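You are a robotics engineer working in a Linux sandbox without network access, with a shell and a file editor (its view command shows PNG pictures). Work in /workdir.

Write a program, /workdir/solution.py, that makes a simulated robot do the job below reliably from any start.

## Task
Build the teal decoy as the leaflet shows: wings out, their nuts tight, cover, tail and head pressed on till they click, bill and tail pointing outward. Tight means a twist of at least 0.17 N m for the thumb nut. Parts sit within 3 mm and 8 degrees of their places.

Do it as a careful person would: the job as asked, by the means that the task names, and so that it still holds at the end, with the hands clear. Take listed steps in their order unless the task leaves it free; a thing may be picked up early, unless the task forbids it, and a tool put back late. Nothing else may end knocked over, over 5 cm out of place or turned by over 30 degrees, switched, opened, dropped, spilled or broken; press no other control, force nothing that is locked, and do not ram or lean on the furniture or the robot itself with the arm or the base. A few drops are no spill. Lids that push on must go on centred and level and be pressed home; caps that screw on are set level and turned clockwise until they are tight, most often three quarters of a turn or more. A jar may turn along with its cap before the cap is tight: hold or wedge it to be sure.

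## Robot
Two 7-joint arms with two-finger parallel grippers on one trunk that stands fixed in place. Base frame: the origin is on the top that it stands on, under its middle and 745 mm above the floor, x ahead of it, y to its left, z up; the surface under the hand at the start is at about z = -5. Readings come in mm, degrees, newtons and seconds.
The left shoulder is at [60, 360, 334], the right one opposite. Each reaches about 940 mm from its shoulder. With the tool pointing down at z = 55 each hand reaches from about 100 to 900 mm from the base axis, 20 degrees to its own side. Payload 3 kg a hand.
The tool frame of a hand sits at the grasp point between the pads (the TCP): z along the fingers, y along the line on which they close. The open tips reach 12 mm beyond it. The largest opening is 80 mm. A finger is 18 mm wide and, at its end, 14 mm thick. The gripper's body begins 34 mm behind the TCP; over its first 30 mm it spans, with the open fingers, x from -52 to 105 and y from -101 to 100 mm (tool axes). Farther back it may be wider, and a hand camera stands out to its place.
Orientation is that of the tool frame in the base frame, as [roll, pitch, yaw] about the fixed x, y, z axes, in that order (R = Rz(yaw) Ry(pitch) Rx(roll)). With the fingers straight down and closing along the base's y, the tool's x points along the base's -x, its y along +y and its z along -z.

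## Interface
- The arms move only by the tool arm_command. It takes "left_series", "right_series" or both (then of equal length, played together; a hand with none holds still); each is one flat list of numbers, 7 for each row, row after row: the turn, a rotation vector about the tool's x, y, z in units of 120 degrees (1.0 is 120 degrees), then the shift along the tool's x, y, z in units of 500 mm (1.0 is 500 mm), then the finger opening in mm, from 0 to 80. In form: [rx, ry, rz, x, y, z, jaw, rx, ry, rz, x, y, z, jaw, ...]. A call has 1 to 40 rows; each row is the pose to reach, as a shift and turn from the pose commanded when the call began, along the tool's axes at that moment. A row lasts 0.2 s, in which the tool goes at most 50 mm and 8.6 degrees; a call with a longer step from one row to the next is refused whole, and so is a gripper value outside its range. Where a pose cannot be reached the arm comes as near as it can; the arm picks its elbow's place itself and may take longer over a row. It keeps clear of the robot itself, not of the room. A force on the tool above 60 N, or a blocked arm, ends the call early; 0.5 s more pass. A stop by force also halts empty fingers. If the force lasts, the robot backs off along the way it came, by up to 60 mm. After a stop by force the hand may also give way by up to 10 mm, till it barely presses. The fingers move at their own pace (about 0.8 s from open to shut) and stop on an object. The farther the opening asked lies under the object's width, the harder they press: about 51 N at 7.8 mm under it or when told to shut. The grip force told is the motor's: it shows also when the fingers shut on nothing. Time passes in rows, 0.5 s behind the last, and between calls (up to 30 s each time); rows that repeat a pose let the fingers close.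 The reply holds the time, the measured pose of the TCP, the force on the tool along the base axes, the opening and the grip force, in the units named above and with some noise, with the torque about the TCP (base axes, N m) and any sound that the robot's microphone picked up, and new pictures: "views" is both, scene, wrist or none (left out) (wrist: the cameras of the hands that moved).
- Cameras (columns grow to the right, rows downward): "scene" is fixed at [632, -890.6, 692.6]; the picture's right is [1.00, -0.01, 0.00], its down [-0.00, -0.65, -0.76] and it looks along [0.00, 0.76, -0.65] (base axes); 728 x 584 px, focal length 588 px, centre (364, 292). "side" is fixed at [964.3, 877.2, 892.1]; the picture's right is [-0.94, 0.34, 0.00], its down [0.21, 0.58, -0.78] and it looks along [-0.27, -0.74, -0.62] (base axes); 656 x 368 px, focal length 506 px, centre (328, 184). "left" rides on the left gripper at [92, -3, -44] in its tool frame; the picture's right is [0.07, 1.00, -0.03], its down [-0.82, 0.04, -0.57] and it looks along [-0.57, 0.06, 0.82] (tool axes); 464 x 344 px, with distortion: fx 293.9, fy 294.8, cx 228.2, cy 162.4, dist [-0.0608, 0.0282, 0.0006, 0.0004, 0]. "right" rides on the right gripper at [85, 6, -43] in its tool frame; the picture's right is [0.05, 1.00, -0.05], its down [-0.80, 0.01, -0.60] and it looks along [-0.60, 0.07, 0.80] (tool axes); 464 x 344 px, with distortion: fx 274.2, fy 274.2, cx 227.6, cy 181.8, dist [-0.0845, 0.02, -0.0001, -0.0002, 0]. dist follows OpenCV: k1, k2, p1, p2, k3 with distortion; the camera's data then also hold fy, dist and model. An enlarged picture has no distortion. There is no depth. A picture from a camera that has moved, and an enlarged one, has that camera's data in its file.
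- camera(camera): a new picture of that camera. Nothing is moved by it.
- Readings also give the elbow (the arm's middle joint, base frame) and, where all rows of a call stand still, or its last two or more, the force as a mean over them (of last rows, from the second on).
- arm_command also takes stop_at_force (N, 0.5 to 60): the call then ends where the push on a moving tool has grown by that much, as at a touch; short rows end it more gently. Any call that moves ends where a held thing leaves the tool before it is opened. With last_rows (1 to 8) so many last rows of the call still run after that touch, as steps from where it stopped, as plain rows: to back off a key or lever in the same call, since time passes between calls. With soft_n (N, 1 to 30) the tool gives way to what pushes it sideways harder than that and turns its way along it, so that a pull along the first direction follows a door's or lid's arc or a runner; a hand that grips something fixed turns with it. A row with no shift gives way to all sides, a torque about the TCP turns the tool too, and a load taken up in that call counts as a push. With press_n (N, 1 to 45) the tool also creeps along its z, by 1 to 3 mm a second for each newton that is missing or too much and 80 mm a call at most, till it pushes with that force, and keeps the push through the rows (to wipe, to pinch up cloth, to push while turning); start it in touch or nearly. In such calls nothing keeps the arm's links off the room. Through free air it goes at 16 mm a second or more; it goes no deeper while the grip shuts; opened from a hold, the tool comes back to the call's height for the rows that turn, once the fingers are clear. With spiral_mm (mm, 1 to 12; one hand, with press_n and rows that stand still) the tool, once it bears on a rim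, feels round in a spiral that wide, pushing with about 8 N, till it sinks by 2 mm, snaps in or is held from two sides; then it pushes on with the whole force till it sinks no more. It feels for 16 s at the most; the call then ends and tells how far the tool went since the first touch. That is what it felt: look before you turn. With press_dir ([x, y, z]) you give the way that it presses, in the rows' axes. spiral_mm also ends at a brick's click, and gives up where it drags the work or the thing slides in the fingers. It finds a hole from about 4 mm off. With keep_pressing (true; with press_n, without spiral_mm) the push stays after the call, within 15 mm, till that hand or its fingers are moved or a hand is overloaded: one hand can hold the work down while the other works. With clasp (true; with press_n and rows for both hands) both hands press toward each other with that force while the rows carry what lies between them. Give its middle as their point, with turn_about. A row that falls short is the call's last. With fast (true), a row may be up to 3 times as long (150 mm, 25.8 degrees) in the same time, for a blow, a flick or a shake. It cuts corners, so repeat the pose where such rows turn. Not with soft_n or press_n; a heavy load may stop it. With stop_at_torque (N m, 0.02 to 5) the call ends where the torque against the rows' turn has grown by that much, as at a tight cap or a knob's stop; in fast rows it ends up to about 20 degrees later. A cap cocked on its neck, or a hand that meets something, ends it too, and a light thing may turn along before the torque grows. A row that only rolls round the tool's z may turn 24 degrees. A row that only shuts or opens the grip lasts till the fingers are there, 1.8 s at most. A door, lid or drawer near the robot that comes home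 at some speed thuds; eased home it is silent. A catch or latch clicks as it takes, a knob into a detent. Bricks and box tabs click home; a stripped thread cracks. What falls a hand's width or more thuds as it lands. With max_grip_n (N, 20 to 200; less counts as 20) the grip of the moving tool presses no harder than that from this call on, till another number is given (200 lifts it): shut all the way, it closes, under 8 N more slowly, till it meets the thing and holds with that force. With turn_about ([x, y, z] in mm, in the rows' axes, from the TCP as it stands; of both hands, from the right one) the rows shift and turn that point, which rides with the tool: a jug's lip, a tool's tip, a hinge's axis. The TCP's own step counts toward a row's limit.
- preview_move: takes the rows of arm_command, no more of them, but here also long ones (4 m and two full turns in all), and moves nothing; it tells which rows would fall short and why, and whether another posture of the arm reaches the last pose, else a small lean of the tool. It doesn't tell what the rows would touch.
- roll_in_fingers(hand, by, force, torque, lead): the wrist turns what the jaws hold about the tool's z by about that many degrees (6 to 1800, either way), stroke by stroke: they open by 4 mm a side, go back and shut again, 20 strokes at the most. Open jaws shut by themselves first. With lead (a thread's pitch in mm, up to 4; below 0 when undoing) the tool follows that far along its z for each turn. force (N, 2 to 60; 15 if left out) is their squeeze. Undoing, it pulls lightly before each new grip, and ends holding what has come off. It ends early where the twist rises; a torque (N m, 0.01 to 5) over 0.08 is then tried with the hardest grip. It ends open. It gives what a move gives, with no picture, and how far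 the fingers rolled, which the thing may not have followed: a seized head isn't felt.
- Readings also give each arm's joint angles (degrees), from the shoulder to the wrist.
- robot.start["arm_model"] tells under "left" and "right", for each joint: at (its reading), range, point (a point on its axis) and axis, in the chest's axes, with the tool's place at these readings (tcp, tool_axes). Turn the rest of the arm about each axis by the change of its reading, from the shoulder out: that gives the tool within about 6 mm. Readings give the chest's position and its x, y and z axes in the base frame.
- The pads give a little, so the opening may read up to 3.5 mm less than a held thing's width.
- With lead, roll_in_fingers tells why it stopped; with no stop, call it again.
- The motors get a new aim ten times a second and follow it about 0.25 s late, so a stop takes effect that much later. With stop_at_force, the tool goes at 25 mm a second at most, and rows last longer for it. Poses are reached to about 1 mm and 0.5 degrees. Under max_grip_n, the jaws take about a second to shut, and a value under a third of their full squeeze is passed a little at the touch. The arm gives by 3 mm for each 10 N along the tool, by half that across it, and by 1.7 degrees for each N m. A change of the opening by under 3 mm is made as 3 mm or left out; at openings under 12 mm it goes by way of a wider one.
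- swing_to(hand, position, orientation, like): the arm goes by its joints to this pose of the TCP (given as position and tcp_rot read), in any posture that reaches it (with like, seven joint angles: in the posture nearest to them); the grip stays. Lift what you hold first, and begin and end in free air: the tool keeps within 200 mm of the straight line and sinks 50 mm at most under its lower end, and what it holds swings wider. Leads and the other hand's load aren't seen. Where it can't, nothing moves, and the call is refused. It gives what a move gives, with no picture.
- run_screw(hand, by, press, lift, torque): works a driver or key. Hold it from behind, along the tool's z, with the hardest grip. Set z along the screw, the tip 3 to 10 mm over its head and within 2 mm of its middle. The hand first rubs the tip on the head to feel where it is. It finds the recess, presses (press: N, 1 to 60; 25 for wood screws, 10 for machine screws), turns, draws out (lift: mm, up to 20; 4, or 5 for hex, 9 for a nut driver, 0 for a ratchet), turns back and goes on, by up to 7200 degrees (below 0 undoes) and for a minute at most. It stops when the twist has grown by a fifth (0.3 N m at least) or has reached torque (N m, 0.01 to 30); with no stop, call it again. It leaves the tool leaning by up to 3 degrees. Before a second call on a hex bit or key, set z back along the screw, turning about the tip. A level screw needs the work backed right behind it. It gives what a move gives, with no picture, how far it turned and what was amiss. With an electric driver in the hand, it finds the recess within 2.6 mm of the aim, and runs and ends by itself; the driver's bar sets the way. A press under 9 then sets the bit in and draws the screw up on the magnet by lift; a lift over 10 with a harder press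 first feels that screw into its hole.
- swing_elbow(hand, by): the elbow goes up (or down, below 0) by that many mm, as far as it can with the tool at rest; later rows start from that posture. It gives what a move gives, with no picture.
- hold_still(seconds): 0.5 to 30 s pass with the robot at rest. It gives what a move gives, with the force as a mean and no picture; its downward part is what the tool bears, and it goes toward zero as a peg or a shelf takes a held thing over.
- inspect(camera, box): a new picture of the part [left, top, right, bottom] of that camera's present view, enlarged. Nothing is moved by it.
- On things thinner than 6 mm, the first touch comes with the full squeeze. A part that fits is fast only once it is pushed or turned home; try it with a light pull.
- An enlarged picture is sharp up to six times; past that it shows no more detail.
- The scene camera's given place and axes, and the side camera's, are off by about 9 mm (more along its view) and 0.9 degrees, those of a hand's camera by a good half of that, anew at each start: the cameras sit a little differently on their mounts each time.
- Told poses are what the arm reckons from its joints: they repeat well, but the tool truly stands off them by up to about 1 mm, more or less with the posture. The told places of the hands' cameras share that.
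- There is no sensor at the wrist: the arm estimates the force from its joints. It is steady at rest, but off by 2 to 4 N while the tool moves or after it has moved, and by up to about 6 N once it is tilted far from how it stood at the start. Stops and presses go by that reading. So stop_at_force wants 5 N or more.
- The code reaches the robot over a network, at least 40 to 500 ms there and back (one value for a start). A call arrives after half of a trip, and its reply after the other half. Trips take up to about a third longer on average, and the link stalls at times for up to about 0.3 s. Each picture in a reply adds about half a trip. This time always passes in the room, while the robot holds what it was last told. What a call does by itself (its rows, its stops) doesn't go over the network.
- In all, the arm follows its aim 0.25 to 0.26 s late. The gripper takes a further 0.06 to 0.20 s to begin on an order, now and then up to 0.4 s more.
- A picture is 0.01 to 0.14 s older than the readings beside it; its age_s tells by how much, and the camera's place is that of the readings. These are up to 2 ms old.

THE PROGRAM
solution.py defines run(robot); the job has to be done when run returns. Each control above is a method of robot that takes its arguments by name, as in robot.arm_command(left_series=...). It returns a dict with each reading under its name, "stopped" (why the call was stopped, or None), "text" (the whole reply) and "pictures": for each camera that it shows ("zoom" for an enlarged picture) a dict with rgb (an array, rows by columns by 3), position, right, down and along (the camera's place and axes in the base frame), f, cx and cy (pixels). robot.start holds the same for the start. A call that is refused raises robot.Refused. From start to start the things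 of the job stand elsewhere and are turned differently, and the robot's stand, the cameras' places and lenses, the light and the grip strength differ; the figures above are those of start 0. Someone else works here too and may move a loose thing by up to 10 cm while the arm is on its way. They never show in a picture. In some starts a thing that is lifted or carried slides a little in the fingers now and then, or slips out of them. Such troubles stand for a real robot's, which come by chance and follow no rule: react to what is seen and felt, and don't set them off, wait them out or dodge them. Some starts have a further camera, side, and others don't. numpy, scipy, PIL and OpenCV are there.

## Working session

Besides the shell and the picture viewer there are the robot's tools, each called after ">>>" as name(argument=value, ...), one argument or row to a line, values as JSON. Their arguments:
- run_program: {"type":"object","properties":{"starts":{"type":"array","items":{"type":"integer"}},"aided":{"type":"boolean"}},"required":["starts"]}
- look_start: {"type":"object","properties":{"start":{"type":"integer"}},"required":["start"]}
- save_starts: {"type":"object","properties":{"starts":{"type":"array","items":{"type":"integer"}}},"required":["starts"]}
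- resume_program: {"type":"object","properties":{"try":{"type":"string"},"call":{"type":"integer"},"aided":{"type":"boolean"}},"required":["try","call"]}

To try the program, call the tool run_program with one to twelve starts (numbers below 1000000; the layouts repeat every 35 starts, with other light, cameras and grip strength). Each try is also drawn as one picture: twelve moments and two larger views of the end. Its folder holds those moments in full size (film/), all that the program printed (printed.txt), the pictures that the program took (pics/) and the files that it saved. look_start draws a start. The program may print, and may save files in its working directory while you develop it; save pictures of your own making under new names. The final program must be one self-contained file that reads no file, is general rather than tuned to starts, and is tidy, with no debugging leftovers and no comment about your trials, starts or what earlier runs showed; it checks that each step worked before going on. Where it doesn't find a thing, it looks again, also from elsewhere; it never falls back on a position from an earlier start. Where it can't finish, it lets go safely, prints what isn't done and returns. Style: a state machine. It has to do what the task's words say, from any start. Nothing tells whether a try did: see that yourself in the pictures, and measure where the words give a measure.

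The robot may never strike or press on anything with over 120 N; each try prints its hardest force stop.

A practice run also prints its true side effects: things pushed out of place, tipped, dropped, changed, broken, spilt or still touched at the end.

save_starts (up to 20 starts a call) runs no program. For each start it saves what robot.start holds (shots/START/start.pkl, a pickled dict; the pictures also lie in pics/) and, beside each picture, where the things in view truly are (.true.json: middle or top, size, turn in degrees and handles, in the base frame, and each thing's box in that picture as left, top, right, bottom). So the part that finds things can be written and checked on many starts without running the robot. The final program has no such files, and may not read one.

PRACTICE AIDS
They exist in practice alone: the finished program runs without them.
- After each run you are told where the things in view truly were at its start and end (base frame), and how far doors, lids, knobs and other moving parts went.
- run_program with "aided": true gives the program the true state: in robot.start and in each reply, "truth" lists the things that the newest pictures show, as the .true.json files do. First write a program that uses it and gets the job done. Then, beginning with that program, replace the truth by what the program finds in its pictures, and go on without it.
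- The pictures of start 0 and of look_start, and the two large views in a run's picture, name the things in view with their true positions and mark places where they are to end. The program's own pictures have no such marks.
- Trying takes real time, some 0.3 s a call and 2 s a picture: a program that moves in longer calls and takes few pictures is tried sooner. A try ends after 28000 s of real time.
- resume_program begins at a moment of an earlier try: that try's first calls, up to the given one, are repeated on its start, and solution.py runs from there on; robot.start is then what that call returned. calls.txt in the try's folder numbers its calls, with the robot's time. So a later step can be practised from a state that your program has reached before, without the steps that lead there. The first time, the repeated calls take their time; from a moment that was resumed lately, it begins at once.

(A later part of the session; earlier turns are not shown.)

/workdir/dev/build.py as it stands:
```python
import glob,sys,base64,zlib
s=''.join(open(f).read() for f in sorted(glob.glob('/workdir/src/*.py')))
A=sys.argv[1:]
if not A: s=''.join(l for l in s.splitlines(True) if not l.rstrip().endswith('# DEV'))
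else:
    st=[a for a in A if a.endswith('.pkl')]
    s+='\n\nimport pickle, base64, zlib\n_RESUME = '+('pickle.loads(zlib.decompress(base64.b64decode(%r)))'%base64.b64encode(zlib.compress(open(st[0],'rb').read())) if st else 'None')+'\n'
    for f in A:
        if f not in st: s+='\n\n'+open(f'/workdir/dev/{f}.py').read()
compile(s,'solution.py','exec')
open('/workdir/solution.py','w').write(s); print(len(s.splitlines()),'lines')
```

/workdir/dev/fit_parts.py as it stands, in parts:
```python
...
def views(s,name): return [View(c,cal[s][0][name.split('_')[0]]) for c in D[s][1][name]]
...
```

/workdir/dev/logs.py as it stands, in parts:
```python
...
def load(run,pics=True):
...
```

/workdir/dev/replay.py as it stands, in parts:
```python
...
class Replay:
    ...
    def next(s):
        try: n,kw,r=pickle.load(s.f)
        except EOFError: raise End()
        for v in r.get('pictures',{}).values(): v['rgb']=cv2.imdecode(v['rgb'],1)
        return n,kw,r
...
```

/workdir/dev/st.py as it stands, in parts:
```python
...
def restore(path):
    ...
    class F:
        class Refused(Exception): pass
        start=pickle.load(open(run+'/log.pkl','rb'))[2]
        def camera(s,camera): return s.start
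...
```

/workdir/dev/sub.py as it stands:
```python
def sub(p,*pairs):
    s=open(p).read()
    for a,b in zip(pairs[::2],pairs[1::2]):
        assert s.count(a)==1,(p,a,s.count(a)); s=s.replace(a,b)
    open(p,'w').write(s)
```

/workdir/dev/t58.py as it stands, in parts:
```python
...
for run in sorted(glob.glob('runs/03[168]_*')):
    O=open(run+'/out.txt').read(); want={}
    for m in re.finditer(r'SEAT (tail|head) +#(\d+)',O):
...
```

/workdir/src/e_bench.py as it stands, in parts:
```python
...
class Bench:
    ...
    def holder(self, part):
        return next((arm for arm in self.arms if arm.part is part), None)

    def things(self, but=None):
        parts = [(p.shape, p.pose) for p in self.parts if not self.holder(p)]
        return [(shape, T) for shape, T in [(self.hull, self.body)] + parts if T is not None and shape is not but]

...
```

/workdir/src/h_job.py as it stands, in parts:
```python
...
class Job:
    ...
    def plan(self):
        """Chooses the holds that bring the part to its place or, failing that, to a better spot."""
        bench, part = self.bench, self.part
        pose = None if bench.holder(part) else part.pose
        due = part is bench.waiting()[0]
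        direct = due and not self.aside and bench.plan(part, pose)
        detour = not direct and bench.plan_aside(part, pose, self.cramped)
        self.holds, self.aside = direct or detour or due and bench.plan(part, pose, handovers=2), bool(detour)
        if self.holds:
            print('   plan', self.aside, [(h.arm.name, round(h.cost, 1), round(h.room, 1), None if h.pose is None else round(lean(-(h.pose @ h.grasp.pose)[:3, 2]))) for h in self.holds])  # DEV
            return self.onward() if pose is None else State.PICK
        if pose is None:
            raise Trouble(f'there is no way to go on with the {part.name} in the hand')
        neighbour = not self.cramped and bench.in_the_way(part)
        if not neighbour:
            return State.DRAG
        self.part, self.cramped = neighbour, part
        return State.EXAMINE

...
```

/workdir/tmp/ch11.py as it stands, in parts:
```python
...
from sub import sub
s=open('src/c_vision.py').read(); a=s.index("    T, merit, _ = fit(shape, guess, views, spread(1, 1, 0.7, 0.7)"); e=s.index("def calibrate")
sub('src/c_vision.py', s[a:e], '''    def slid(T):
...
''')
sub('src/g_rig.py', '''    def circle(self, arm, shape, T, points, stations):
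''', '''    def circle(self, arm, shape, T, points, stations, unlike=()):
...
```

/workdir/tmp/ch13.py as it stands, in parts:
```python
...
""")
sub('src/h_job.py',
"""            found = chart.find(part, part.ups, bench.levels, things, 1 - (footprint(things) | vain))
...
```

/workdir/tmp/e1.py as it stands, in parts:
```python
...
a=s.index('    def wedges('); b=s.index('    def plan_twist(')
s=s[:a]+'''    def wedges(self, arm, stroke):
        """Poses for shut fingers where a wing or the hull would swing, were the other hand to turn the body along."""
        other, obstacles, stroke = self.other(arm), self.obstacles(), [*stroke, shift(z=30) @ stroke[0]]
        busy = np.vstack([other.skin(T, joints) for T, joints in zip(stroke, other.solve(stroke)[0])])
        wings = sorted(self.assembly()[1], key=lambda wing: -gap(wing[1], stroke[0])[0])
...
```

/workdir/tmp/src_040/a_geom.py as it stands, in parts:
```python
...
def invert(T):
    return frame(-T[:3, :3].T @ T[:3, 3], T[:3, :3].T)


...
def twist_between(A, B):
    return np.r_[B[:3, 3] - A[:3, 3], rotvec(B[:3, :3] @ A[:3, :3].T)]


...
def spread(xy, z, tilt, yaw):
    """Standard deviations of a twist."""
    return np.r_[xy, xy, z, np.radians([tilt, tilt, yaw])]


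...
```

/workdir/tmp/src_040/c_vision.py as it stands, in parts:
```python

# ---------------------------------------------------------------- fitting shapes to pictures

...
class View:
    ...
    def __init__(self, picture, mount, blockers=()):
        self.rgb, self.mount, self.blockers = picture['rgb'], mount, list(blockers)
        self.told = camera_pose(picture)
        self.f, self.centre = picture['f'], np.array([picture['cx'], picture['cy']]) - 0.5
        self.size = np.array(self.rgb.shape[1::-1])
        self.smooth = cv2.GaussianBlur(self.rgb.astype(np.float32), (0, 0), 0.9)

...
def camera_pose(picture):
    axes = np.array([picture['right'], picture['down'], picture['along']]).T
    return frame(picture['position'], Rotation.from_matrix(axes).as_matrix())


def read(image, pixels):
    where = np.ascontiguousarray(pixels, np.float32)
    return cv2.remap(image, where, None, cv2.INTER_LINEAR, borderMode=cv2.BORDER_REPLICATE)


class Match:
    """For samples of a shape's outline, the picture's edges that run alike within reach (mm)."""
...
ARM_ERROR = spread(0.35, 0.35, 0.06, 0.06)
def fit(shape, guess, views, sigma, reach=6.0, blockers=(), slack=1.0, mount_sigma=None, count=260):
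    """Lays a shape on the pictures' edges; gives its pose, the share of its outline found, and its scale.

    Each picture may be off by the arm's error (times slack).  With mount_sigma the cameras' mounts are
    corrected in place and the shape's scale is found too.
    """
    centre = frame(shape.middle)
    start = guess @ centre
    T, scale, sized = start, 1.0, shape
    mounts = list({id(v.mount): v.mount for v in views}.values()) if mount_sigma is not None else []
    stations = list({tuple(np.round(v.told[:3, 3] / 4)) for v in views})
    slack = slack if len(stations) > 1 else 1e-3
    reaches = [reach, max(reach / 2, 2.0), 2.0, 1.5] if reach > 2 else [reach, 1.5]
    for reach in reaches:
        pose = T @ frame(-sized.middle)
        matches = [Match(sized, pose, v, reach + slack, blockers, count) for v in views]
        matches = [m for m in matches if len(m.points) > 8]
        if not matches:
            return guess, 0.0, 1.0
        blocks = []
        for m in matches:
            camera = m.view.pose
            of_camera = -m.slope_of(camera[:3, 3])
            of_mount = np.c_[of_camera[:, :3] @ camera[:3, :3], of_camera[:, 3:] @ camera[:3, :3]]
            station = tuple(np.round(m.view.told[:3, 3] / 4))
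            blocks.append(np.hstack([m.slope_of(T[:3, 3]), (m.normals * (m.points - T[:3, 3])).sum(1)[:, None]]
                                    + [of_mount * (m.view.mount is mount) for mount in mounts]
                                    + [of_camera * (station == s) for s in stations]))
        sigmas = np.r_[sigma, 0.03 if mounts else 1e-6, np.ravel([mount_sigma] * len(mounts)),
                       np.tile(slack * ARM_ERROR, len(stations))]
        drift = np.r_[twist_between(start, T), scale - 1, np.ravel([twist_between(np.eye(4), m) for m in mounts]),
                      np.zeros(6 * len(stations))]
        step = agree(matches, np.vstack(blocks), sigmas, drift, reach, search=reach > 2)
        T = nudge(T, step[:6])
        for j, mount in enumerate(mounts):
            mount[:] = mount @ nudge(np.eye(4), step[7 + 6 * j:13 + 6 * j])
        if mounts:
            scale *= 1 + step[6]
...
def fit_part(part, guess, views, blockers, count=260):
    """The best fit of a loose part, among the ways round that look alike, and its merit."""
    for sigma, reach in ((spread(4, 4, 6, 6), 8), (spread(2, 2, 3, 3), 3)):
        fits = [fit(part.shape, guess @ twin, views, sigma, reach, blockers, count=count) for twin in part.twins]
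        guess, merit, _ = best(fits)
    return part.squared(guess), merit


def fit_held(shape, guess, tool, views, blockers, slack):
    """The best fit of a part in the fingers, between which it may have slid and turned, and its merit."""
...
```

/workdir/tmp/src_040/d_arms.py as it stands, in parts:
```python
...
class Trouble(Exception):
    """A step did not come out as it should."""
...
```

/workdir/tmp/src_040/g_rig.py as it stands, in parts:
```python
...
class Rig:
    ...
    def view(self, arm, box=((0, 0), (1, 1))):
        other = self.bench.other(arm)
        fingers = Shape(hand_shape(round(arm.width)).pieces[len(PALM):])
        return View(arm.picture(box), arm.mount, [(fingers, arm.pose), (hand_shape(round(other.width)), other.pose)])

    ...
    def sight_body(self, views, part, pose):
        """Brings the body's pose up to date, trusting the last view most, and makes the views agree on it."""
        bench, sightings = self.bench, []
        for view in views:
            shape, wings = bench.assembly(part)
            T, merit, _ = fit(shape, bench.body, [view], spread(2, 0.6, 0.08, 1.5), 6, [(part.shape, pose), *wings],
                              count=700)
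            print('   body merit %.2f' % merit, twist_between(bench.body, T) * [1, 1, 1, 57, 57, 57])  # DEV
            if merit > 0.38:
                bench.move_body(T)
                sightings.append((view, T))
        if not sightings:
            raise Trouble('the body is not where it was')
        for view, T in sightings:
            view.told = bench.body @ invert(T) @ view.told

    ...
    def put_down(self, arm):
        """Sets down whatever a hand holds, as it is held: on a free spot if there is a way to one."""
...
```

```bash
cd /workdir && cat > tmp/ch14.py <<'EOF'
import sys; sys.path.insert(0,'dev')
from sub import sub
sub('src/c_vision.py',
"""        self.told = camera_pose(picture)
""",
"""        self.told, self.doubt = camera_pose(picture), 1.0
""",
"Each picture may be off by the arm's error (times slack).  With mount_sigma the cameras' mounts are\n    corrected",
"Each picture may be off by the arm's error (times slack and its own doubt).  With mount_sigma the cameras'\n    mounts are corrected",
"stations = list({tuple(np.round(v.told[:3, 3] / 4)) for v in views})",
"stations = {tuple(np.round(v.told[:3, 3] / 4)): v.doubt for v in views}",
"Match(sized, pose, v, reach + slack, blockers, count)", "Match(sized, pose, v, reach + slack * v.doubt, blockers, count)",
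"np.tile(slack * ARM_ERROR, len(stations))]", "np.outer(list(stations.values()), slack * ARM_ERROR).ravel()]")
sub('src/h_job.py',
"""        if pose is None:
            raise Trouble(f'there is no way to go on""",
"""        if pose is None:
            self.rig.put_down(bench.holder(part))
            raise Trouble(f'there is no way to go on""")
EOF
python3 tmp/ch14.py; cat > dev/t68.py <<'EOF'
"""Replays the ALIGN gauges of tail and head with several doubts for the hand's own view."""
from st import *
import re, io, contextlib
for run in sys.argv[1:]:
    lines=open(run+'/out.txt').read().split('\n'); S=[(m[1],m[2].strip(),int(m[3]),i) for i,l in enumerate(lines) if (m:=re.match(r'([A-Z_]+) (.*) #(\d+)',l))]
    for j,(s,name,n,i) in enumerate(S):
        if s!='ALIGN' or name not in('tail','head') or [x[0] for x in S[j-3:j]]!=['EXAMINE','PLAN','PICK']: continue
        n0,n1,n2=S[j-3][2],S[j-1][2],S[j+1][2]
        job,b,_=restore(f'{run}/state_{n0}.pkl'); A={a.name:a for a in b.arms}; part=next(p for p in b.parts if p.name==name)
        f=open(run+'/log.pkl','rb'); k=-1; V={}; tool={}; cam={}
        while k<n2:
            c,kw,r=pickle.load(f)
            if c=='refused': continue
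            k+=1
            if k<=n0: continue
            b.arms[0].readings.update({a:v for a,v in r.items() if a!='pictures'}); tool[k]={h:a.pose for h,a in A.items()}
            if c=='inspect':
                p=r['pictures']['zoom']; p['rgb']=cv2.imdecode(p['rgb'],1); arm=A[kw['camera']]; arm.picture=lambda box,p=p:p; V[k]=job.rig.view(arm); cam[k]=kw['camera']
        T0,m=fit_part(part,part.pose,[v for k,v in V.items() if k<=n1],b.things(part.shape))
        kl=min(k for k in V if k>n1); h=cam[kl]
        T1=fit(part.shape,T0,[V[kl]],spread(1.5,.3,.2,1),4,b.things(part.shape))[0]
        ke=max(V); guess=tool[ke][h]@invert(tool[kl+3][h])@T1; A[h].part=part; views=[v for k,v in V.items() if k>n]
        o=io.StringIO()
        with contextlib.redirect_stdout(o): job.rig.sight_body(views,part,guess)
        out=f"{run[5:8]}/{run[-3:]} {name} own {re.findall(r'merit (....)',o.getvalue())[-1]}"
        for d in (1,6):
            views[-1].doubt=d; T,m=fit_held(part.shape,guess,tool[ke][h],views,b.things(),.3); t=twist_between(guess,T)
            out+=' | %.2f %5.1f %5.1f %5.1f %5.1f'%(m,*t[:3],57*t[5])
        sh=next((l for l in lines[S[j+1][3]:S[j+2][3]] if 'short' in l),''); ck=next((l for l in lines[i:] if l.startswith('   check')),'[0]')
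        print(out,'|',re.sub(' +',' ',sh)[7:],'yaw',ck.split()[-1] if ck.split()[-1]!=']' else ck.split()[-2],flush=True)
EOF
export OMP_NUM_THREADS=1 OPENBLAS_NUM_THREADS=1; (python3 dev/t68.py runs/040_* > tmp/a.txt 2>&1 & python3 dev/t68.py runs/046_* > tmp/b.txt 2>&1; wait); cat tmp/a.txt tmp/b.txt | sort -k2,2 -k4,4n | cut -c1-150
```

```text
046/292 head own 0.57 | 0.64  -0.2   0.3   0.2   0.1 | 0.64  -0.0   0.3   0.2  -0.1 | 8.5 [-0.4 -1.4 1. ] [0.09 0.22 8.49] yaw -0.16]
046/304 head own 0.60 | 0.64   0.4  -0.2   0.2  -0.2 | 0.64   0.5  -0.2   0.2  -0.2 | 8.0 [-1.1 -1.3 0.4] [ 0.18 -0.15 8.03] yaw 0.06]
046/278 head own 0.61 | 0.68  -0.1   0.1   0.5   0.2 | 0.68  -0.1   0.3   0.6   0.2 | 7.7 [-1.1 -1.7 3.4] [0.37 0.34 7.68] yaw -0.36]
040/249 head own 0.62 | 0.65  -0.5  -0.5  -0.1   0.0 | 0.65  -0.5  -0.5  -0.0   0.0 | 5.0 [ 2.1 -0.4 1.8] [0.47 0.05 4.97] yaw 0.17]
046/305 tail own 0.32 | 0.44  11.9   1.8   8.1 -11.9 | 0.47   0.9   1.9   0.1  -4.3 |  yaw [0]
040/246 tail own 0.40 | 0.64  -0.7  -0.9  -0.6   0.2 | 0.65  -1.2  -0.7  -0.4   0.0 | -0.2 [-0.4 0.5 1.4] [ 0.28 -0.53 -0.22] yaw 1.03]
040/252 tail own 0.49 | 0.63   1.2   1.1   0.0   5.2 | 0.64   1.5   0.8  -0.0   5.2 | 0.1 [-2.8 1.1 3.3] [ 0.46 -0.13 0.09] yaw -0.11]
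046/263 tail own 0.49 | 0.63  -0.2  -0.1  -0.2  -0.1 | 0.63  -0.2  -0.1  -0.2  -0.1 | -0.1 [-1.4 -0.9 -0.1] [-0.15 -0.05 -0.15] yaw -0.01]
040/247 tail own 0.50 | 0.65  -0.7   0.3  -0.6   0.1 | 0.66  -0.8  -0.2  -0.5   0.1 | 1.3 [1.1 0.1 3.1] [ 0.05 -0.37 1.27] yaw -0.37]
040/248 tail own 0.50 | 0.58   0.1   2.5  -8.8  -0.3 | 0.57   0.1   2.5  -8.7  -0.3 |  yaw -0.17]
040/249 tail own 0.51 | 0.71  -0.4  -0.7  -0.3   0.5 | 0.71  -0.5  -0.7  -0.3   0.4 | 8.7 [-0.4 -2.1 0.4] [0.59 0.03 8.72] yaw -0.01]
046/304 tail own 0.52 | 0.63  -0.9   0.4  -0.0   3.0 | 0.63  -0.9   0.5  -0.1   2.8 | 1.4 [0.9 0. 1.5] [ 0.82 -0.09 1.37] yaw 1.52]
040/250 tail own 0.53 | 0.66  -0.2  -0.8  -0.4  -0.3 | 0.66  -0.1  -1.1  -0.4  -0.9 | 1.5 [ 0.7 -1.1 0.7] [ 0.12 -0.26 1.53] yaw 0.15]
040/253 tail own 0.53 | 0.57   0.0  -0.5  -0.1   0.7 | 0.57   0.2  -0.3  -0.2   0.6 | 8.9 [-0.3 1.5 0.3] [ 0.6 -0.33 8.87] yaw 0.11]
046/276 tail own 0.53 | 0.57   0.3   0.1   0.4  -0.4 | 0.57   0.4   0.0   0.4  -0.4 | 0.1 [-0.8 -0.7 0.1] [ 0.03 -0.43 0.08] yaw -0.23]
046/298 tail own 0.53 | 0.61  -0.3  -0.5  -0.3   0.2 | 0.62  -0.6  -0.3  -0.5   0.2 | 1.5 [-1. -0.4 1. ] [-0.11 0.02 1.52] yaw 0.11]
040/248 tail own 0.54 | 0.59   0.2   0.6  -0.3   0.7 | 0.59   0.2   0.5  -0.2   0.7 | 1.0 [-1.4 -1.4 1.1] [ 0.58 -0.25 0.97] yaw -0.17]
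046/278 tail own 0.56 | 0.58   1.0   0.5   0.0  -1.2 | 0.59   1.1   0.0   0.2  -1.1 | 0.8 [ 0.5 -0.8 -0.5] [-0.04 0.12 0.81] yaw 0.38]
046/292 tail own 0.58 | 0.64  -0.7  -0.3  -0.8  -0.6 | 0.61  -0.6  -0.1  -1.0  -0.7 | 8.7 [-0.7 -1.5 1.6] [ 0.52 -0.19 8.67] yaw 0.37]
040/251 tail own 0.59 | 0.60   1.4   0.5  -1.1   6.5 | 0.60   1.2   0.6  -1.1   7.2 | 1.3 [-2. -1. -0.2] [ 0.13 -0.34 1.25] yaw 0.33]
046/296 tail own 0.69 | 0.68  -0.3   0.7  -0.4   0.0 | 0.68  -0.1   0.5  -0.2  -0.0 | 1.2 [0.9 0.1 1.5] [0.26 0.02 1.17] yaw -0.04]
```

```bash
cd /workdir && cat > tmp/ch15.py <<'EOF'
import sys; sys.path.insert(0,'dev')
from sub import sub
sub('src/g_rig.py',
"""                sightings.append((view, T))
""",
"""                sightings.append((view, T))
            else:
                view.doubt = 6.0
""")
EOF
python3 tmp/ch15.py; awk '/^SEAT right nut/{f=1} /^CHOOSE right nut/{f=0} f' runs/046_start276/out.txt | grep -v "arm_command" | cut -c1-120 | uniq -c -f2 | head -40; awk '/^SEAT left nut/{f=1} /^TIGHTEN left nut/{f=0} f' runs/046_start304/out.txt | grep -v "arm_command" | cut -c1-120 | head -14
```

```text
      1 SEAT right nut  #249 t=608
      1    short 6.2 [ 0.9 -0.6  0.3] [0.69 0.02 6.15]
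      1 SCREW right nut  #251 t=617
      1       [252 roll_in_fingers] fingers rolled: 720.0 | strokes: 5
      1    turns 4.2 [-0.61 -0.78  4.55]
      1       [254 roll_in_fingers] fingers rolled: 720.0 | strokes: 5
      1    turns 2.2 [-1.11 -1.78  1.05]
      1       [256 roll_in_fingers] fingers rolled: 667.0 | strokes: 5
      1    turns 0.3 [ 0.29 -1.68 -0.65]
      1 CHECK right nut  #258 t=783
      1    body merit 0.62 [-1.99  2.02 -0.01 -0.01  0.   -4.95]
      1    body merit 0.65 [-0.1  -0.06 -0.02 -0.01 -0.    0.04]
      1    check 0.70 [-0.03  0.02  0.09  0.66  0.48 -0.12]
      1 TIGHTEN right nut  #262 t=792
      1    wedged True [127.37 -16.83 -20.22] 65
      5       [269 roll_in_fingers] fingers rolled: 45.0 | strokes: 1
      1       [279 roll_in_fingers] fingers rolled: 19.0 | strokes: 2 | stopped: the twist at the wrist rose to the torque asked
      2       [281 roll_in_fingers] fingers rolled: 45.0 | strokes: 1
      1       [285 roll_in_fingers] fingers rolled: 45.0 | strokes: 2
      1 CHECK right nut  #288 t=925
      1    body merit 0.14 [-0.93  1.75  0.04 -0.    0.    0.47]
      1    body merit 0.18 [ 0.39  0.41 -0.01 -0.01 -0.   -1.18]
      1 Trouble: the body is not where it was
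      1 RECOVER right nut  #292 t=935
      1    body anew [0.21 0.15 0.46 0.28 0.28 0.46 0.28 0.46] [-4.14  8.39 -0.16 -0.05  0.05 -9.79]
      1 CHECK right nut  #299 t=961
      1    body merit 0.68 [-0.13 -0.35 -0.51  0.01  0.    0.03]
      1    body merit 0.65 [0.19 0.25 0.36 0.   0.01 0.06]
      1    check 0.70 [ 0.17  0.02 -0.12 -0.05 -0.2   0.68]
      1 TIGHTEN right nut  #305 t=984
      1    wedged True [124.32 -37.02 -21.16] 65
      1       [313 roll_in_fingers] fingers rolled: 1.0 | strokes: 2 | stopped: the twist at the wrist rose to the torque asked 
      1       [315 roll_in_fingers] fingers rolled: 10.0 | strokes: 2 | stopped: the twist at the wrist rose to the torque asked
      1 CHECK right nut  #318 t=1050
      1    body merit 0.10 [-1.16  0.29  0.03 -0.   -0.   -0.73]
      1    body merit 0.12 [ 1.02  0.78 -0.11 -0.    0.   -0.72]
      1 Trouble: the body is not where it was
      1 RECOVER right nut  #322 t=1059
      1    body anew [0.25 0.22 0.52 0.31 0.31 0.52 0.52 0.32] [-3.27  7.44 -0.06 -0.01 -0.01 -8.83]
      1 CHECK right nut  #330 t=1083
SEAT left nut  #324 t=1095
   short 5.6 [-1.5 -1.  -0.7] [0.03 0.27 5.63]
SCREW left nut  #326 t=1105
      [327 roll_in_fingers] fingers rolled: 720.0 | strokes: 6
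   turns 3.6 [ 0.23 -0.43  3.63]
      [329 roll_in_fingers] fingers rolled: 720.0 | strokes: 6
   turns 1.6 [ 0.13 -1.03  1.03]
      [331 roll_in_fingers] fingers rolled: 477.0 | strokes: 4
   turns 0.3 [ 0.33 -0.43 -0.77]
CHECK left nut  #333 t=1256
   body merit 0.07 [-0.17 -0.53 -0.02  0.    0.    0.27]
   body merit 0.14 [ 0.36  0.34  0.35  0.01  0.01 -0.36]
Trouble: the body is not where it was
RECOVER left nut  #337 t=1264
```

```bash
cd /workdir && ls src && wc -l src/* && python3 dev/build.py logwrap && wc -l solution.py && python3 -c "import solution; print('ok')"
```

```text
a_geom.py
b_parts.py
c_vision.py
d_arms.py
e_bench.py
f_find.py
g_rig.py
h_job.py
   266 src/a_geom.py
   196 src/b_parts.py
   236 src/c_vision.py
   240 src/d_arms.py
   394 src/e_bench.py
   186 src/f_find.py
   211 src/g_rig.py
   448 src/h_job.py
  2177 total
2231 lines
2231 solution.py
ok
```

```bash
cd /workdir && diff -r tmp/src_040 src | head -400
```

```text
diff -r tmp/src_040/b_parts.py src/b_parts.py
113,114c113,114
<         self.grasps = [grasp for T, width, firm, cost in pinches
<                        for grasp in self.grasps_about(frame(T[:3, 3] * scale, T[:3, :3]), width * scale, firm, cost)]
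---
>         self.pinches = [(frame(T[:3, 3] * scale, T[:3, :3]), width * scale, *rest) for T, width, *rest in pinches]
>         self.grasps = [grasp for scaled in self.pinches for grasp in self.grasps_about(*scaled)]
129c129,136
<     def grasps_about(self, bite, width, firm, cost):
---
>     @functools.cached_property
>     def sidelong(self):
>         """Grasps off the middle of the pads, for when the part lies against something."""
>         yaws = (-10, 0, 10) if self.fastening == 'screw' else (0,)
>         return [grasp for (bite, width, _, cost), yaw, aside in itertools.product(self.pinches, yaws, (-5.5, 5.5))
>                 for grasp in self.grasps_about(turn(Z, yaw) @ bite, width, False, cost, aside)]
> 
>     def grasps_about(self, bite, width, firm, cost, aside=0.0):
131c138
<             T = bite @ turn(Y, angle) @ shift(z=-7)
---
>             T = bite @ turn(Y, angle) @ shift(aside, 0, -7)
170a178
>     pinches += [pinch((0, -5.5, 7.2), Z, 14.5, cost=5)]
diff -r tmp/src_040/c_vision.py src/c_vision.py
13c13
<         self.told = camera_pose(picture)
---
>         self.told, self.doubt = camera_pose(picture), 1.0
141,142c141,142
<     Each picture may be off by the arm's error (times slack).  With mount_sigma the cameras' mounts are
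<     corrected in place and the shape's scale is found too.
---
>     Each picture may be off by the arm's error (times slack and its own doubt).  With mount_sigma the cameras'
>     mounts are corrected in place and the shape's scale is found too.
148c148
<     stations = list({tuple(np.round(v.told[:3, 3] / 4)) for v in views})
---
>     stations = {tuple(np.round(v.told[:3, 3] / 4)): v.doubt for v in views}
153c153
<         matches = [Match(sized, pose, v, reach + slack, blockers, count) for v in views]
---
>         matches = [Match(sized, pose, v, reach + slack * v.doubt, blockers, count) for v in views]
167c167
<                        np.tile(slack * ARM_ERROR, len(stations))]
---
>                        np.outer(list(stations.values()), slack * ARM_ERROR).ravel()]
diff -r tmp/src_040/e_bench.py src/e_bench.py
186c186,190
<         return self.holds(pairs, [pose], self.obstacles(part.shape, more), 58)
---
>         obstacles = self.obstacles(part.shape, more)
>         holds = self.holds(pairs, [pose], obstacles, 58)
>         if holds or firm:
>             return holds
>         return self.holds(list(itertools.product(self.arms, part.sidelong)), [pose], obstacles, 35)
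diff -r tmp/src_040/f_find.py src/f_find.py
131,132c131,132
<     def find(self, part, ups, levels, things, allowed):
<         """The pose of a part that the views bear out best, and how well; where edges fail, its colour leads."""
---
>     def find(self, part, ups, levels, things, allowed, by_colour):
>         """The pose of a part that the views bear out best, and how well; where edges fail, its colour may lead."""
139c139
<         return found if found[1] > 0.52 else best([found, *map(best_in, self.blots(part, allowed))])
---
>         return best([found, *map(best_in, self.blots(part, allowed))]) if by_colour and found[1] < 0.52 else found
diff -r tmp/src_040/g_rig.py src/g_rig.py
105a106,107
>             else:
>                 view.doubt = 6.0
diff -r tmp/src_040/h_job.py src/h_job.py
87c87,88
<             found = chart.find(part, part.ups, bench.levels, things, 1 - (footprint(things) | vain))
---
>             find = functools.partial(chart.find, part, by_colour=part is not self.part or self.misses % 2 == 0)
>             found = find(part.ups, bench.levels, things, 1 - (footprint(things) | vain))
89,90c90,91
<                 odd = chart.find(part, part.any_ups, bench.levels, things, 1 - (footprint(things[:1]) | vain))
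<                 T, merit = chart.find(part, part.any_ups, [bench.body[2, 3] + 4], things, footprint(things[:1]) & ~vain)
---
>                 odd = find(part.any_ups, bench.levels, things, 1 - (footprint(things[:1]) | vain))
>                 T, merit = find(part.any_ups, [bench.body[2, 3] + 4], things, footprint(things[:1]) & ~vain)
148a150
>             self.rig.put_down(bench.holder(part))
```

```bash
cd /workdir && cat src/h_job.py
```

```text
# ---------------------------------------------------------------- the state machine

State = enum.Enum('State', 'SURVEY CHOOSE EXAMINE PLAN DRAG SHOVE PICK HAND_OVER SET_ASIDE ALIGN SEAT PRESS SCREW '
                           'TIGHTEN CHECK REVIEW RECOVER SEARCH GIVE_UP DONE')
PATIENCE = 10  # troubles with one part before the job is given up
ROUNDS = 4     # tries at making a part fast once it is on its peg


class Job:
    """Each state is the method of that name; it gives the next state or raises Trouble."""

    def __init__(self, robot):
        self.rig = Rig(robot)
        self.robot = robot  # DEV
        self.bench = self.rig.bench
        self.mishaps = Trouble, robot.Refused, ValueError, cv2.error   # the last two: nothing to fit or plan with
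        self.leaflet = carry(shift(345), leaflet_shape(90).skin(15))   # all that it may cover, until it is seen
        self.bench.fixtures = self.leaflet
        self.part, self.arm = None, None     # the part in work and the arm that puts it on
        self.holds, self.goal = [], None     # what is left of the plan, and the part's pose on the body
        self.aside = False                   # whether the part only goes to a free spot for now
        self.cramped = None                  # the part that it is taken out of the way of
        self.height, self.rounds = 0.0, 0    # how far the part has still to go down, and the tries at that
        self.troubles = collections.Counter()
        self.fumbles = 0                     # troubles since the part was picked up or put on
        self.misses = 0                      # searches for it that have failed in a row
        self.not_there = collections.defaultdict(list)   # where each part was looked for in vain
        self.sites = [(360, 450), (360, -450)]           # points known to be on the table

    def run(self):
        state = State.SURVEY
        while state is not State.DONE:
            try:
                state = getattr(self, state.name.lower())()
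            except self.mishaps as trouble:
                print('Trouble:', trouble)
                self.troubles[self.part] += 1
                self.fumbles += 1
                state = State.RECOVER if self.troubles[self.part] <= PATIENCE else State.GIVE_UP

    def survey(self):
        """Finds the body, calibrates the cameras and the kit's size on it, and finds everything else."""
        rig, bench = self.rig, self.bench
        scan, bench.base = self.scan(), bare_body(1)
        bench.body = Chart(scan, 0).guesses(bench.hull, [Z], range(-20, 11, 6), 1 - footprint([]))[0]
        views, glances = showing(scan, carry(bench.body, circle(40)), 0.9), []
        deck = carry(bench.body, rectangle(-80, 80, -40, 40, 10))
        for arm in rig.arms[::-1]:
            rig.park(bench.other(arm))
            views += rig.circle(arm, bench.hull, bench.body @ shift(z=20), deck,
                                ((330, 15), (170, 35), (240, 50), (320, 40), (180, 45)))
            rig.travel(arm, arm.vantage((220, 0, 100), 500, -150 * SIDE[arm.name], 50))
            glances.append(rig.view(arm))
        ways = [bench.body @ turn(Z, a) for a in (0, 180)]
        guess = max(ways, key=lambda T: sum(fit(bench.hull, T, [v], spread(6, 6, 0.5, 2), 14)[1] for v in views))
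        bench.body, merit, scale = calibrate(bench.hull, guess, views)
        print('   calibrated %.2f %.3f' % (merit, scale), bench.body[:3, 3])  # DEV
        if merit < 0.56 - 0.04 * self.troubles[None]:
            for arm in rig.arms:
                arm.mount[:] = np.eye(4)
            raise Trouble('the body is not found')
        bench.base, bench.parts, bench.table = bare_body(scale), kit(scale), bench.body[2, 3] - DECK * scale
        guesses = [shift(290, y, bench.table) @ turn(Z, yaw) for y in range(-80, 81, 40) for yaw in (-10, 0, 10)]
        T, merit, _ = best(fit(leaflet_shape(), guess, glances, spread(30, 1, 1, 6), 30) for guess in guesses)
        if merit > 0.55:
            self.leaflet = carry(T, leaflet_shape(5).skin(10))
        self.sites.extend(carry(bench.body, FOOT)[:, :2])
        self.find_parts(scan)
        return State.CHOOSE

    def scan(self):
        """Views of the whole table, from other stations after each trouble."""
        aside = (0, 0, 15, -15, 30)[self.troubles[self.part] % 5]
        return [view for arm in self.rig.arms for view in self.rig.scan(arm, aside, self.misses > 1)]

    def find_parts(self, scan):
        """Finds the loose parts, the large ones first; the one in work may have fallen anywhere and any way up."""
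        bench, chart = self.bench, Chart(scan, self.bench.table)
        loose = sorted(bench.waiting(), key=lambda p: (p is self.part, -p.shape.radius))
        for part in loose:
            part.pose = None
        for part in loose:
            things = bench.things()
            vain = around(self.not_there[part][-2:], 20)
            find = functools.partial(chart.find, part, by_colour=part is not self.part or self.misses % 2 == 0)
            found = find(part.ups, bench.levels, things, 1 - (footprint(things) | vain))
            if found[1] < 0.55 and part is self.part:
                odd = find(part.any_ups, bench.levels, things, 1 - (footprint(things[:1]) | vain))
                T, merit = find(part.any_ups, [bench.body[2, 3] + 4], things, footprint(things[:1]) & ~vain)
                found = best([found, odd, (T, 0.8 * merit)])
            part.pose = found[0] if found[1] > 0.2 else None
            print('   found', part.name, '%.2f' % found[1], carry(found[0], part.shape.middle), '%.0f' % lean(found[0][:3, 2]))  # DEV
        boards, bench.spots = chart.ground(bench.things(), self.sites)
        bench.fixtures = np.vstack([self.leaflet, boards])

    def choose(self):
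        """Takes up the next part, or first one that the next wing would cover."""
        bench = self.bench
        waiting = bench.waiting()
        if not waiting:
            return State.REVIEW
        later = [part for part in waiting[1:] if 'wing' in waiting[0].name and self.troubles[part] < PATIENCE / 2]
        self.part = next(filter(bench.threatened, later), waiting[0])
        self.aside, self.cramped = False, None
        if self.part.pose is None:
            self.not_there.clear()
            self.misses += 1
            raise Trouble(f'the {self.part.name} is not found')
        return State.EXAMINE

    def examine(self):
        """Looks at the part closely from two sides, or three, to learn just how it lies."""
        rig, bench, part = self.rig, self.bench, self.part
        middle, things = carry(part.pose, part.shape.middle), bench.things(part.shape)
        arm = rig.free_arm(middle)
        arm.jaw = 80
        looks = rig.circle(arm, part.shape, part.pose, carry(part.pose, part.shape.corners),
                           ((200, 35), (200, 45), (200, 25)))
        views = [next(looks), next(looks)]
        T, merit = fit_part(part, part.pose, views, things)
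        if merit < 0.6:
            print('   doubtful %.2f' % merit, carry(T, part.shape.middle), '%.1f' % lean(T[:3, 2]))  # DEV
            views.append(next(looks))
            chart = Chart(views, bench.table)
            guesses = chart.guesses(part.shape, part.any_ups, bench.levels, around([middle], 25), 20)
            T, merit = best(fit_part(part, guess, views, things) for guess in [T, *guesses])
        print('   examined %.2f' % merit, carry(T, part.shape.middle), '%.1f' % lean(T[:3, 2]))  # DEV
        if merit < 0.5:
            self.not_there[part].append(middle)
            self.misses += 1
            raise Trouble(f'the {part.name} is not where it was')
        part.pose, self.not_there[part], self.misses = T, [], 0
        self.sites.append(middle[:2])
        return State.PLAN

    def plan(self):
        """Chooses the holds that bring the part to its place or, failing that, to a better spot."""
        bench, part = self.bench, self.part
        pose = None if bench.holder(part) else part.pose
        due = part is bench.waiting()[0]
        direct = due and not self.aside and bench.plan(part, pose)
        detour = not direct and bench.plan_aside(part, pose, self.cramped)
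        self.holds, self.aside = direct or detour or due and bench.plan(part, pose, handovers=2), bool(detour)
        if self.holds:
            print('   plan', self.aside, [(h.arm.name, round(h.cost, 1), round(h.room, 1), None if h.pose is None else round(lean(-(h.pose @ h.grasp.pose)[:3, 2]))) for h in self.holds])  # DEV
            return self.onward() if pose is None else State.PICK
        if pose is None:
            self.rig.put_down(bench.holder(part))
            raise Trouble(f'there is no way to go on with the {part.name} in the hand')
        neighbour = not self.cramped and bench.in_the_way(part)
        if not neighbour:
            return State.DRAG
        self.part, self.cramped = neighbour, part
        return State.EXAMINE

    def drag(self):
        """Drags the decoy off a part that lies close to it, or that its wings may hide."""
        rig, bench, lost = self.rig, self.bench, self.misses > 0
        self.misses += lost
        drag = self.troubles[self.part] < PATIENCE and bench.plan_drag(None if lost else self.part)
        if not drag:
            return State.SEARCH if lost else State.SHOVE
        self.troubles[self.part] += 1
        (_, arm, grasp, pose, room), end = drag
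        print('   drag', arm.name, twist_between(bench.body, end) * [1, 1, 1, 57, 57, 57], room)  # DEV
        rig.park(bench.other(arm))
        arm.jaw, arm.heard = grasp.width + 6 + min(room, 10), ''
        rig.travel(arm, pose @ grasp.pose @ shift(z=-STANDOFF))
        rig.take(arm, bench.handle()[0], grasp, pose)
        arm.part, in_hand = None, invert(arm.pose) @ bench.body
        arm.feel(shift(z=-0.5) @ end @ invert(in_hand), 12, step=5)
        T = arm.pose @ in_hand
        bench.move_body(shift(*T[:2, 3], end[2, 3]) @ turn(Z, heading(T[:, 0])))
        rig.let_go(arm)
        if 'pop' in arm.heard and not arm.clicked:
            self.part, self.arm, self.fumbles, self.rounds, bench.cover.fast = bench.cover, arm, 0, 0, False
        return State.RECOVER

    def shove(self):
        """Shoves a part that the hands cannot get round out into the open."""
        rig, part = self.rig, self.part
        shove = self.bench.plan_shove(part)
        self.troubles[part] += 1
        if not shove or self.troubles[part] > PATIENCE:
            raise Trouble(f'there is no way to handle the {part.name}')
        arm, above, behind, end = shove
        rig.make_room(arm, behind[:3, 3])
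        arm.grip(0)
        rig.travel(arm, above)
        if arm.feel(behind, 6) < 6:
            arm.feel(shift(z=1) @ end @ invert(behind) @ arm.pose, 6, step=4)
        arm.glide(frame(8 * unit((behind - end)[:3, 3]) + 10 * Z) @ arm.pose)
        return State.RECOVER

    def onward(self):
        """The state for the next hold of the plan, now that the present one is taken."""
        del self.holds[0]
        return State.HAND_OVER if len(self.holds) > 1 else State.SET_ASIDE if self.aside else State.ALIGN

    def pick(self):
        """Takes the part up, after a last look from just above it."""
        rig, bench, part, (_, arm, grasp, pose, room) = self.rig, self.bench, self.part, self.holds[0]
        grasp.cost += 1
        rig.make_room(arm, pose[:3, 3])
        arm.jaw = min(80, grasp.width + 6 + min(room, 10))
        rig.travel(arm, pose @ grasp.pose @ shift(z=-STANDOFF))
        view = rig.look(arm, carry(pose, part.shape.corners))
        T, merit, _ = fit(part.shape, pose, [view], spread(1.5, 0.3, 0.2, 1), 4, bench.things(part.shape))
        print('   last look %.2f' % merit, twist_between(pose, T) * [1, 1, 1, 57, 57, 57])  # DEV
        if merit < 0.45:
            raise Trouble(f'the {part.name} is not where it was')
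        rig.take(arm, part, grasp, T)
        self.arm, self.fumbles = arm, 0
        lifts = (step for step in (30 * Z - 15 * arm.pose[:3, 2], 25 * Z) if bench.leeway(arm, step).min() > 1)
        rig.lift(arm, frame(next(lifts, 10 * Z)) @ arm.pose)
        rig.draw_in(arm)
        return self.onward()

    def hand_over(self):
        """Passes the part to the other hand, which takes it from another side."""
        rig, part, (_, taker, grasp, pose, _) = self.rig, self.part, self.holds[0]
        giver = self.bench.holder(part)
        rig.park(taker)
        rig.travel(giver, pose @ giver.grasp.pose)
        taker.jaw = grasp.width + 10
        rig.travel(taker, pose @ grasp.pose @ shift(z=-70))
        T = rig.gauge(part)
        if room_between(giver.grasp, grasp) < 0.5:
            raise Trouble(f'the {part.name} has slid in the fingers')
        rig.take(taker, part, grasp, T)
        rig.let_go(giver, 70)
        rig.park(giver)
        return self.onward()

    def set_aside(self):
        """Puts the part down on a free spot."""
        rig, part, (_, arm, grasp, pose, _) = self.rig, self.part, self.holds[0]
        rig.make_room(arm, pose[:3, 3])
        target = pose @ grasp.pose
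        rig.travel(arm, shift(z=30) @ target)
        if arm.feel(shift(z=-BOARD - 10) @ target, 6) < 2:
            arm.glide(shift(z=30) @ target)
            self.bench.spots[cdist(self.bench.spots[:, :2], [pose[:2, 3]])[:, 0] < 80, 3] = 0
            raise Trouble(f'nothing bears the {part.name} there')
        part.pose = arm.pose @ invert(grasp.pose)
        rig.let_go(arm)
        self.troubles[part] += 1
        return State.CHOOSE if self.troubles[part] <= PATIENCE else State.GIVE_UP

    def align(self):
        """Holds the part just over its place, as both cameras see it."""
        rig, bench, part, (_, arm, grasp, pose, _) = self.rig, self.bench, self.part, self.holds[0]
        self.arm, self.goal = arm, invert(bench.body) @ pose
        rig.make_room(arm, pose[:3, 3], 300)
        hover = shift(z=part.depth + 28) @ pose
        rig.travel(arm, hover @ arm.grasp.pose)
        bench.other(arm).jaw, slant = 80, 65 - 10 * (self.fumbles % 3)
        unkeyed = part.name in ('tail', 'head')   # nothing but the eye sets their turn, and the click makes it final
        rig.gauge(part, [(330, slant), (330, 55)] if unkeyed else [(330, slant)])
        if max(gap(grasp.pose, arm.grasp.pose)) > 2 and not bench.seats(part, [(arm, arm.grasp)]):
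            raise Trouble(f'the {part.name} has slid in the fingers')
        arm.glide(shift(z=part.depth + 24) @ bench.body @ self.goal @ arm.grasp.pose)
        return State.SEAT

    def seated(self):
        """The tool's pose with the part home."""
        return self.bench.body @ self.goal @ self.arm.grasp.pose

    def seat(self):
        """Lowers the part into its pocket or onto its peg by feel, and pushes it on while it cannot turn."""
        rig, part, arm, target = self.rig, self.part, self.arm, self.seated()
        enough = 2 if part.fastening == 'rest' else part.depth - 1.8
        arm.heard, tare = '', arm.force
        self.height = rig.lower(arm, target, enough)
        if self.height >= enough:
            rig.lift(arm, shift(z=part.depth + 24 - self.height) @ arm.pose)
            raise Trouble(f'the {part.name} does not go into its place')
        if part.fastening == 'screw':
            rig.park(self.bench.other(arm))
        part.pose, part.mounted, self.fumbles, self.rounds = self.bench.body @ self.goal, True, 0, 0
        if part.fastening == 'screw':
            return State.SCREW
        if part.fastening == 'click':
            arm.part, centred = None, np.linalg.norm(carry(arm.grasp.pose, 7 * Z)[:2]) < 8
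            arm.bear_down(target, tare, 18 if centred else 8)
            if centred and arm.pose[2, 3] < target[2, 3] + 6:
                arm.bear_down(target, tare, 46)
        rig.let_go(arm)
        part.fast = part.fastening == 'rest' or arm.clicked
        return State.CHECK

    def press(self):
        """Presses on top of the part with the shut fingers until it clicks."""
        rig, part = self.rig, self.part
        skin = part.shape.skin(1.5)
        crown = skin[np.linalg.norm(skin[:, :2], axis=1) < 8, 2].max() * Z
        home = carry(self.bench.body @ self.goal, crown)
        above = shift(*carry(part.pose, crown)[:2], home[2] + 22)
        arm = self.arm = rig.free_arm(home)
        arm.jaw, arm.heard = 0, ''
        rig.travel(arm, *[above @ turn(Y, 180 - slant) @ turn(Z, roll) @ shift(z=-TIP)
                          for slant in (0, 8, 16) for roll in (0, 60, -60)])
        tare, target = arm.force, frame(home, arm.pose[:3, :3]) @ shift(z=-TIP)
        arm.feel(shift(z=-27) @ arm.pose)
        print('   top at %.1f' % (arm.pose - target)[2, 3])  # DEV
        arm.bear_down(target, tare, 49)
        arm.glide(shift(z=STANDOFF) @ arm.pose)
        part.fast |= arm.clicked
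        return State.CHECK

    def straddle(self):
        """Brings an open hand over the nut on its stud; gives the poses in which the other could wedge."""
        hold, wedges = self.bench.plan_twist(self.part)
        if not hold:
            raise Trouble(f'the {self.part.name} is out of reach')
        self.arm, self.goal = hold.arm, self.part.goals[0]
        self.arm.grasp, self.arm.jaw = hold.grasp, hold.grasp.width + 12
        self.rig.park(self.bench.other(self.arm))
        self.rig.travel(self.arm, shift(z=30) @ self.seated())
        return wedges

    def screw(self):
        """Runs the nut down its stud with a light grip, to just short of where it could take the body along."""
        if not self.arm.part:
            self.straddle()
            self.arm.feel(shift(z=self.height) @ self.seated(), step=4)
        arm, turns = self.arm, self.height / PITCH
        arm.part = None
        for _ in range(8):
            rolled, snug = arm.roll(360 * float(np.clip(turns - 0.3, 0.1, 2)), 18, SNUG)
            turns -= rolled / 360
            print('   turns %.1f' % turns, arm.pose[:3, 3] - self.seated()[:3, 3])  # DEV
            if snug or turns < 0.5:
                break
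            arm.glide(frame(self.seated()[:3, 3] + max(turns - 0.5, 0) * PITCH * Z, arm.pose[:3, :3]))
        wing = self.bench.parts[self.bench.parts.index(self.part) - 2]
        wing.pose = self.bench.body @ wing.goals[0]   # the nut draws it level
        arm.glide(shift(z=STANDOFF) @ arm.pose)
        arm.unwind()
        return State.CHECK

    def twist(self, strokes, squeeze, torque):
        """Turns the nut by short strokes from one start; tells whether the twist has reached the torque."""
        for stroke in strokes:
            self.arm.feel(self.seated(), step=4)
            if self.arm.roll(stroke, squeeze, torque)[1]:
                return True
        return False

    def tighten(self):
        """Turns the nut snug and then, with the full grip, well past tight, while the other hand wedges the decoy."""
        wedges = self.straddle()
        arm, other, part = self.arm, self.bench.other(self.arm), self.part
        other.grip(0)
        wedging = next(filter(None, (self.bench.route(other, T @ shift(z=-30)) for T in wedges)), None)
        if wedging:
            other.sweep(wedging)
        wedged = (wedging and max(gap(other.pose, wedging[-1])) < 4
                  and other.feel(wedging[-1] @ shift(z=30), 6, step=4) < 5)
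        print('   wedged', bool(wedged), other.pose[:3, 3] - self.seated()[:3, 3], '%.0f' % lean(-other.pose[:3, 2]))  # DEV
        strokes, excess = ([STROKE] * 3, 0.12) if wedged else ([STROKE / 3], 0.05)
        self.twist([STROKE] * (16 // self.rounds), 18, SNUG)
        part.fast = self.twist(strokes, 60, TIGHT + excess / self.rounds)
        if wedging:
            other.glide(other.pose @ shift(z=-30))
            self.rig.park(other)
        arm.glide(shift(z=STANDOFF) @ arm.pose)
        return State.CHECK

    def check(self):
        """Makes sure by eye that the part sits in its place, and has it pressed or turned on until it is fast."""
        part = self.part
        seen = self.rig.sight_mounted(self.arm, part, 40 - 12 * (self.fumbles % 3))
        on_body = invert(self.bench.body) @ part.pose
        self.goal = min(part.goals, key=lambda goal: gap(goal, on_body)[1])
        self.height, angle = gap(self.goal, on_body)
        cocked = part.fastening == 'click' and not self.rounds and lean(on_body[:3, 2]) > 2
        if seen and self.height < 2.5 and angle < 8 and not cocked and (part.fast or self.rounds == ROUNDS):
            return State.CHOOSE
        amiss = part.fastening == 'rest' or self.height > part.depth + 2 or angle > 20
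        if not seen or amiss and not self.fumbles:
            part.mounted = self.fumbles < 2
            raise Trouble(f'the {part.name} is not seen in its place')
        askew = part.fastening == 'click' and abs(heading(on_body[:, 0] @ self.goal)) > 5
        if amiss or askew and not part.fast and self.troubles[part] < PATIENCE / 2:
            self.troubles[part] += 1
            part.mounted = False
            return State.PLAN
        self.rounds += 1
        if self.rounds > ROUNDS:
            return State.GIVE_UP
        return State.PRESS if part.fastening == 'click' else State.SCREW if self.height > 1.5 else State.TIGHTEN

    def review(self):
        """Takes the hands away from the finished decoy."""
        for arm in self.rig.arms:
            self.rig.park(arm)
        doubts = [part.name for part in self.bench.parts if not part.fast]
        print('In place, but not found to be fast: ' + ', '.join(doubts) if doubts else 'The decoy is built.')
        return State.DONE

    def recover(self):
        """After any trouble: finds the body anew, and goes on with the part if it is still in a hand."""
        rig, bench = self.rig, self.bench
        if not self.part:
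            return State.SURVEY
        for arm in rig.arms:
            arm.confirm_hold()
            if not arm.part and arm.width > arm.jaw + 3:
                arm.grip(arm.width + 10)
        arm = rig.free_arm(bench.body[:3, 3])
        rig.park(arm)
        arm.jaw = 80
        shape, stations = bench.assembly()[0], ((400, 15), (400, 30), (400, 30))
        views = list(rig.circle(arm, shape, bench.body, carry(bench.body, circle(200)), stations))
        guesses = [bench.body] + Chart(views, bench.table).guesses(shape, [Z], [bench.table], 1 - footprint([]), 3)
        fits = [fit(shape, T @ turn(Z, a), views, spread(4, 0.5, 0.05, 2), 8, count=500)
                for T in guesses for a in (0, 180)]
        T, merit, _ = best(fits)
        print('   body anew', np.array([f[1] for f in fits]), twist_between(bench.body, T) * [1, 1, 1, 57, 57, 57])  # DEV
        if merit < 0.43 - 0.04 * self.troubles[self.part]:
            raise Trouble('the body is not found')
        bench.move_body(T)
        if not bench.holder(self.part):
            return State.CHECK if self.part.mounted else State.DRAG if self.misses == 3 else State.SEARCH
        self.aside = self.aside or self.fumbles > 2
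        return State.PLAN

    def search(self):
        """Looks the table over again."""
        self.find_parts(self.scan())
        return State.CHOOSE

    def give_up(self):
        """Puts down what is held, takes the hands away and tells what is left to do."""
        print('Not done:', ', '.join(p.name for p in self.bench.parts or kit(1) if p is self.part or not p.mounted))
        for step, arm in itertools.product((self.rig.put_down, self.rig.park), self.rig.arms):
            try:
                step(arm)
            except self.mishaps as trouble:
                print('Trouble:', trouble)
        return State.DONE


def run(robot):
    Job(robot).run()
```

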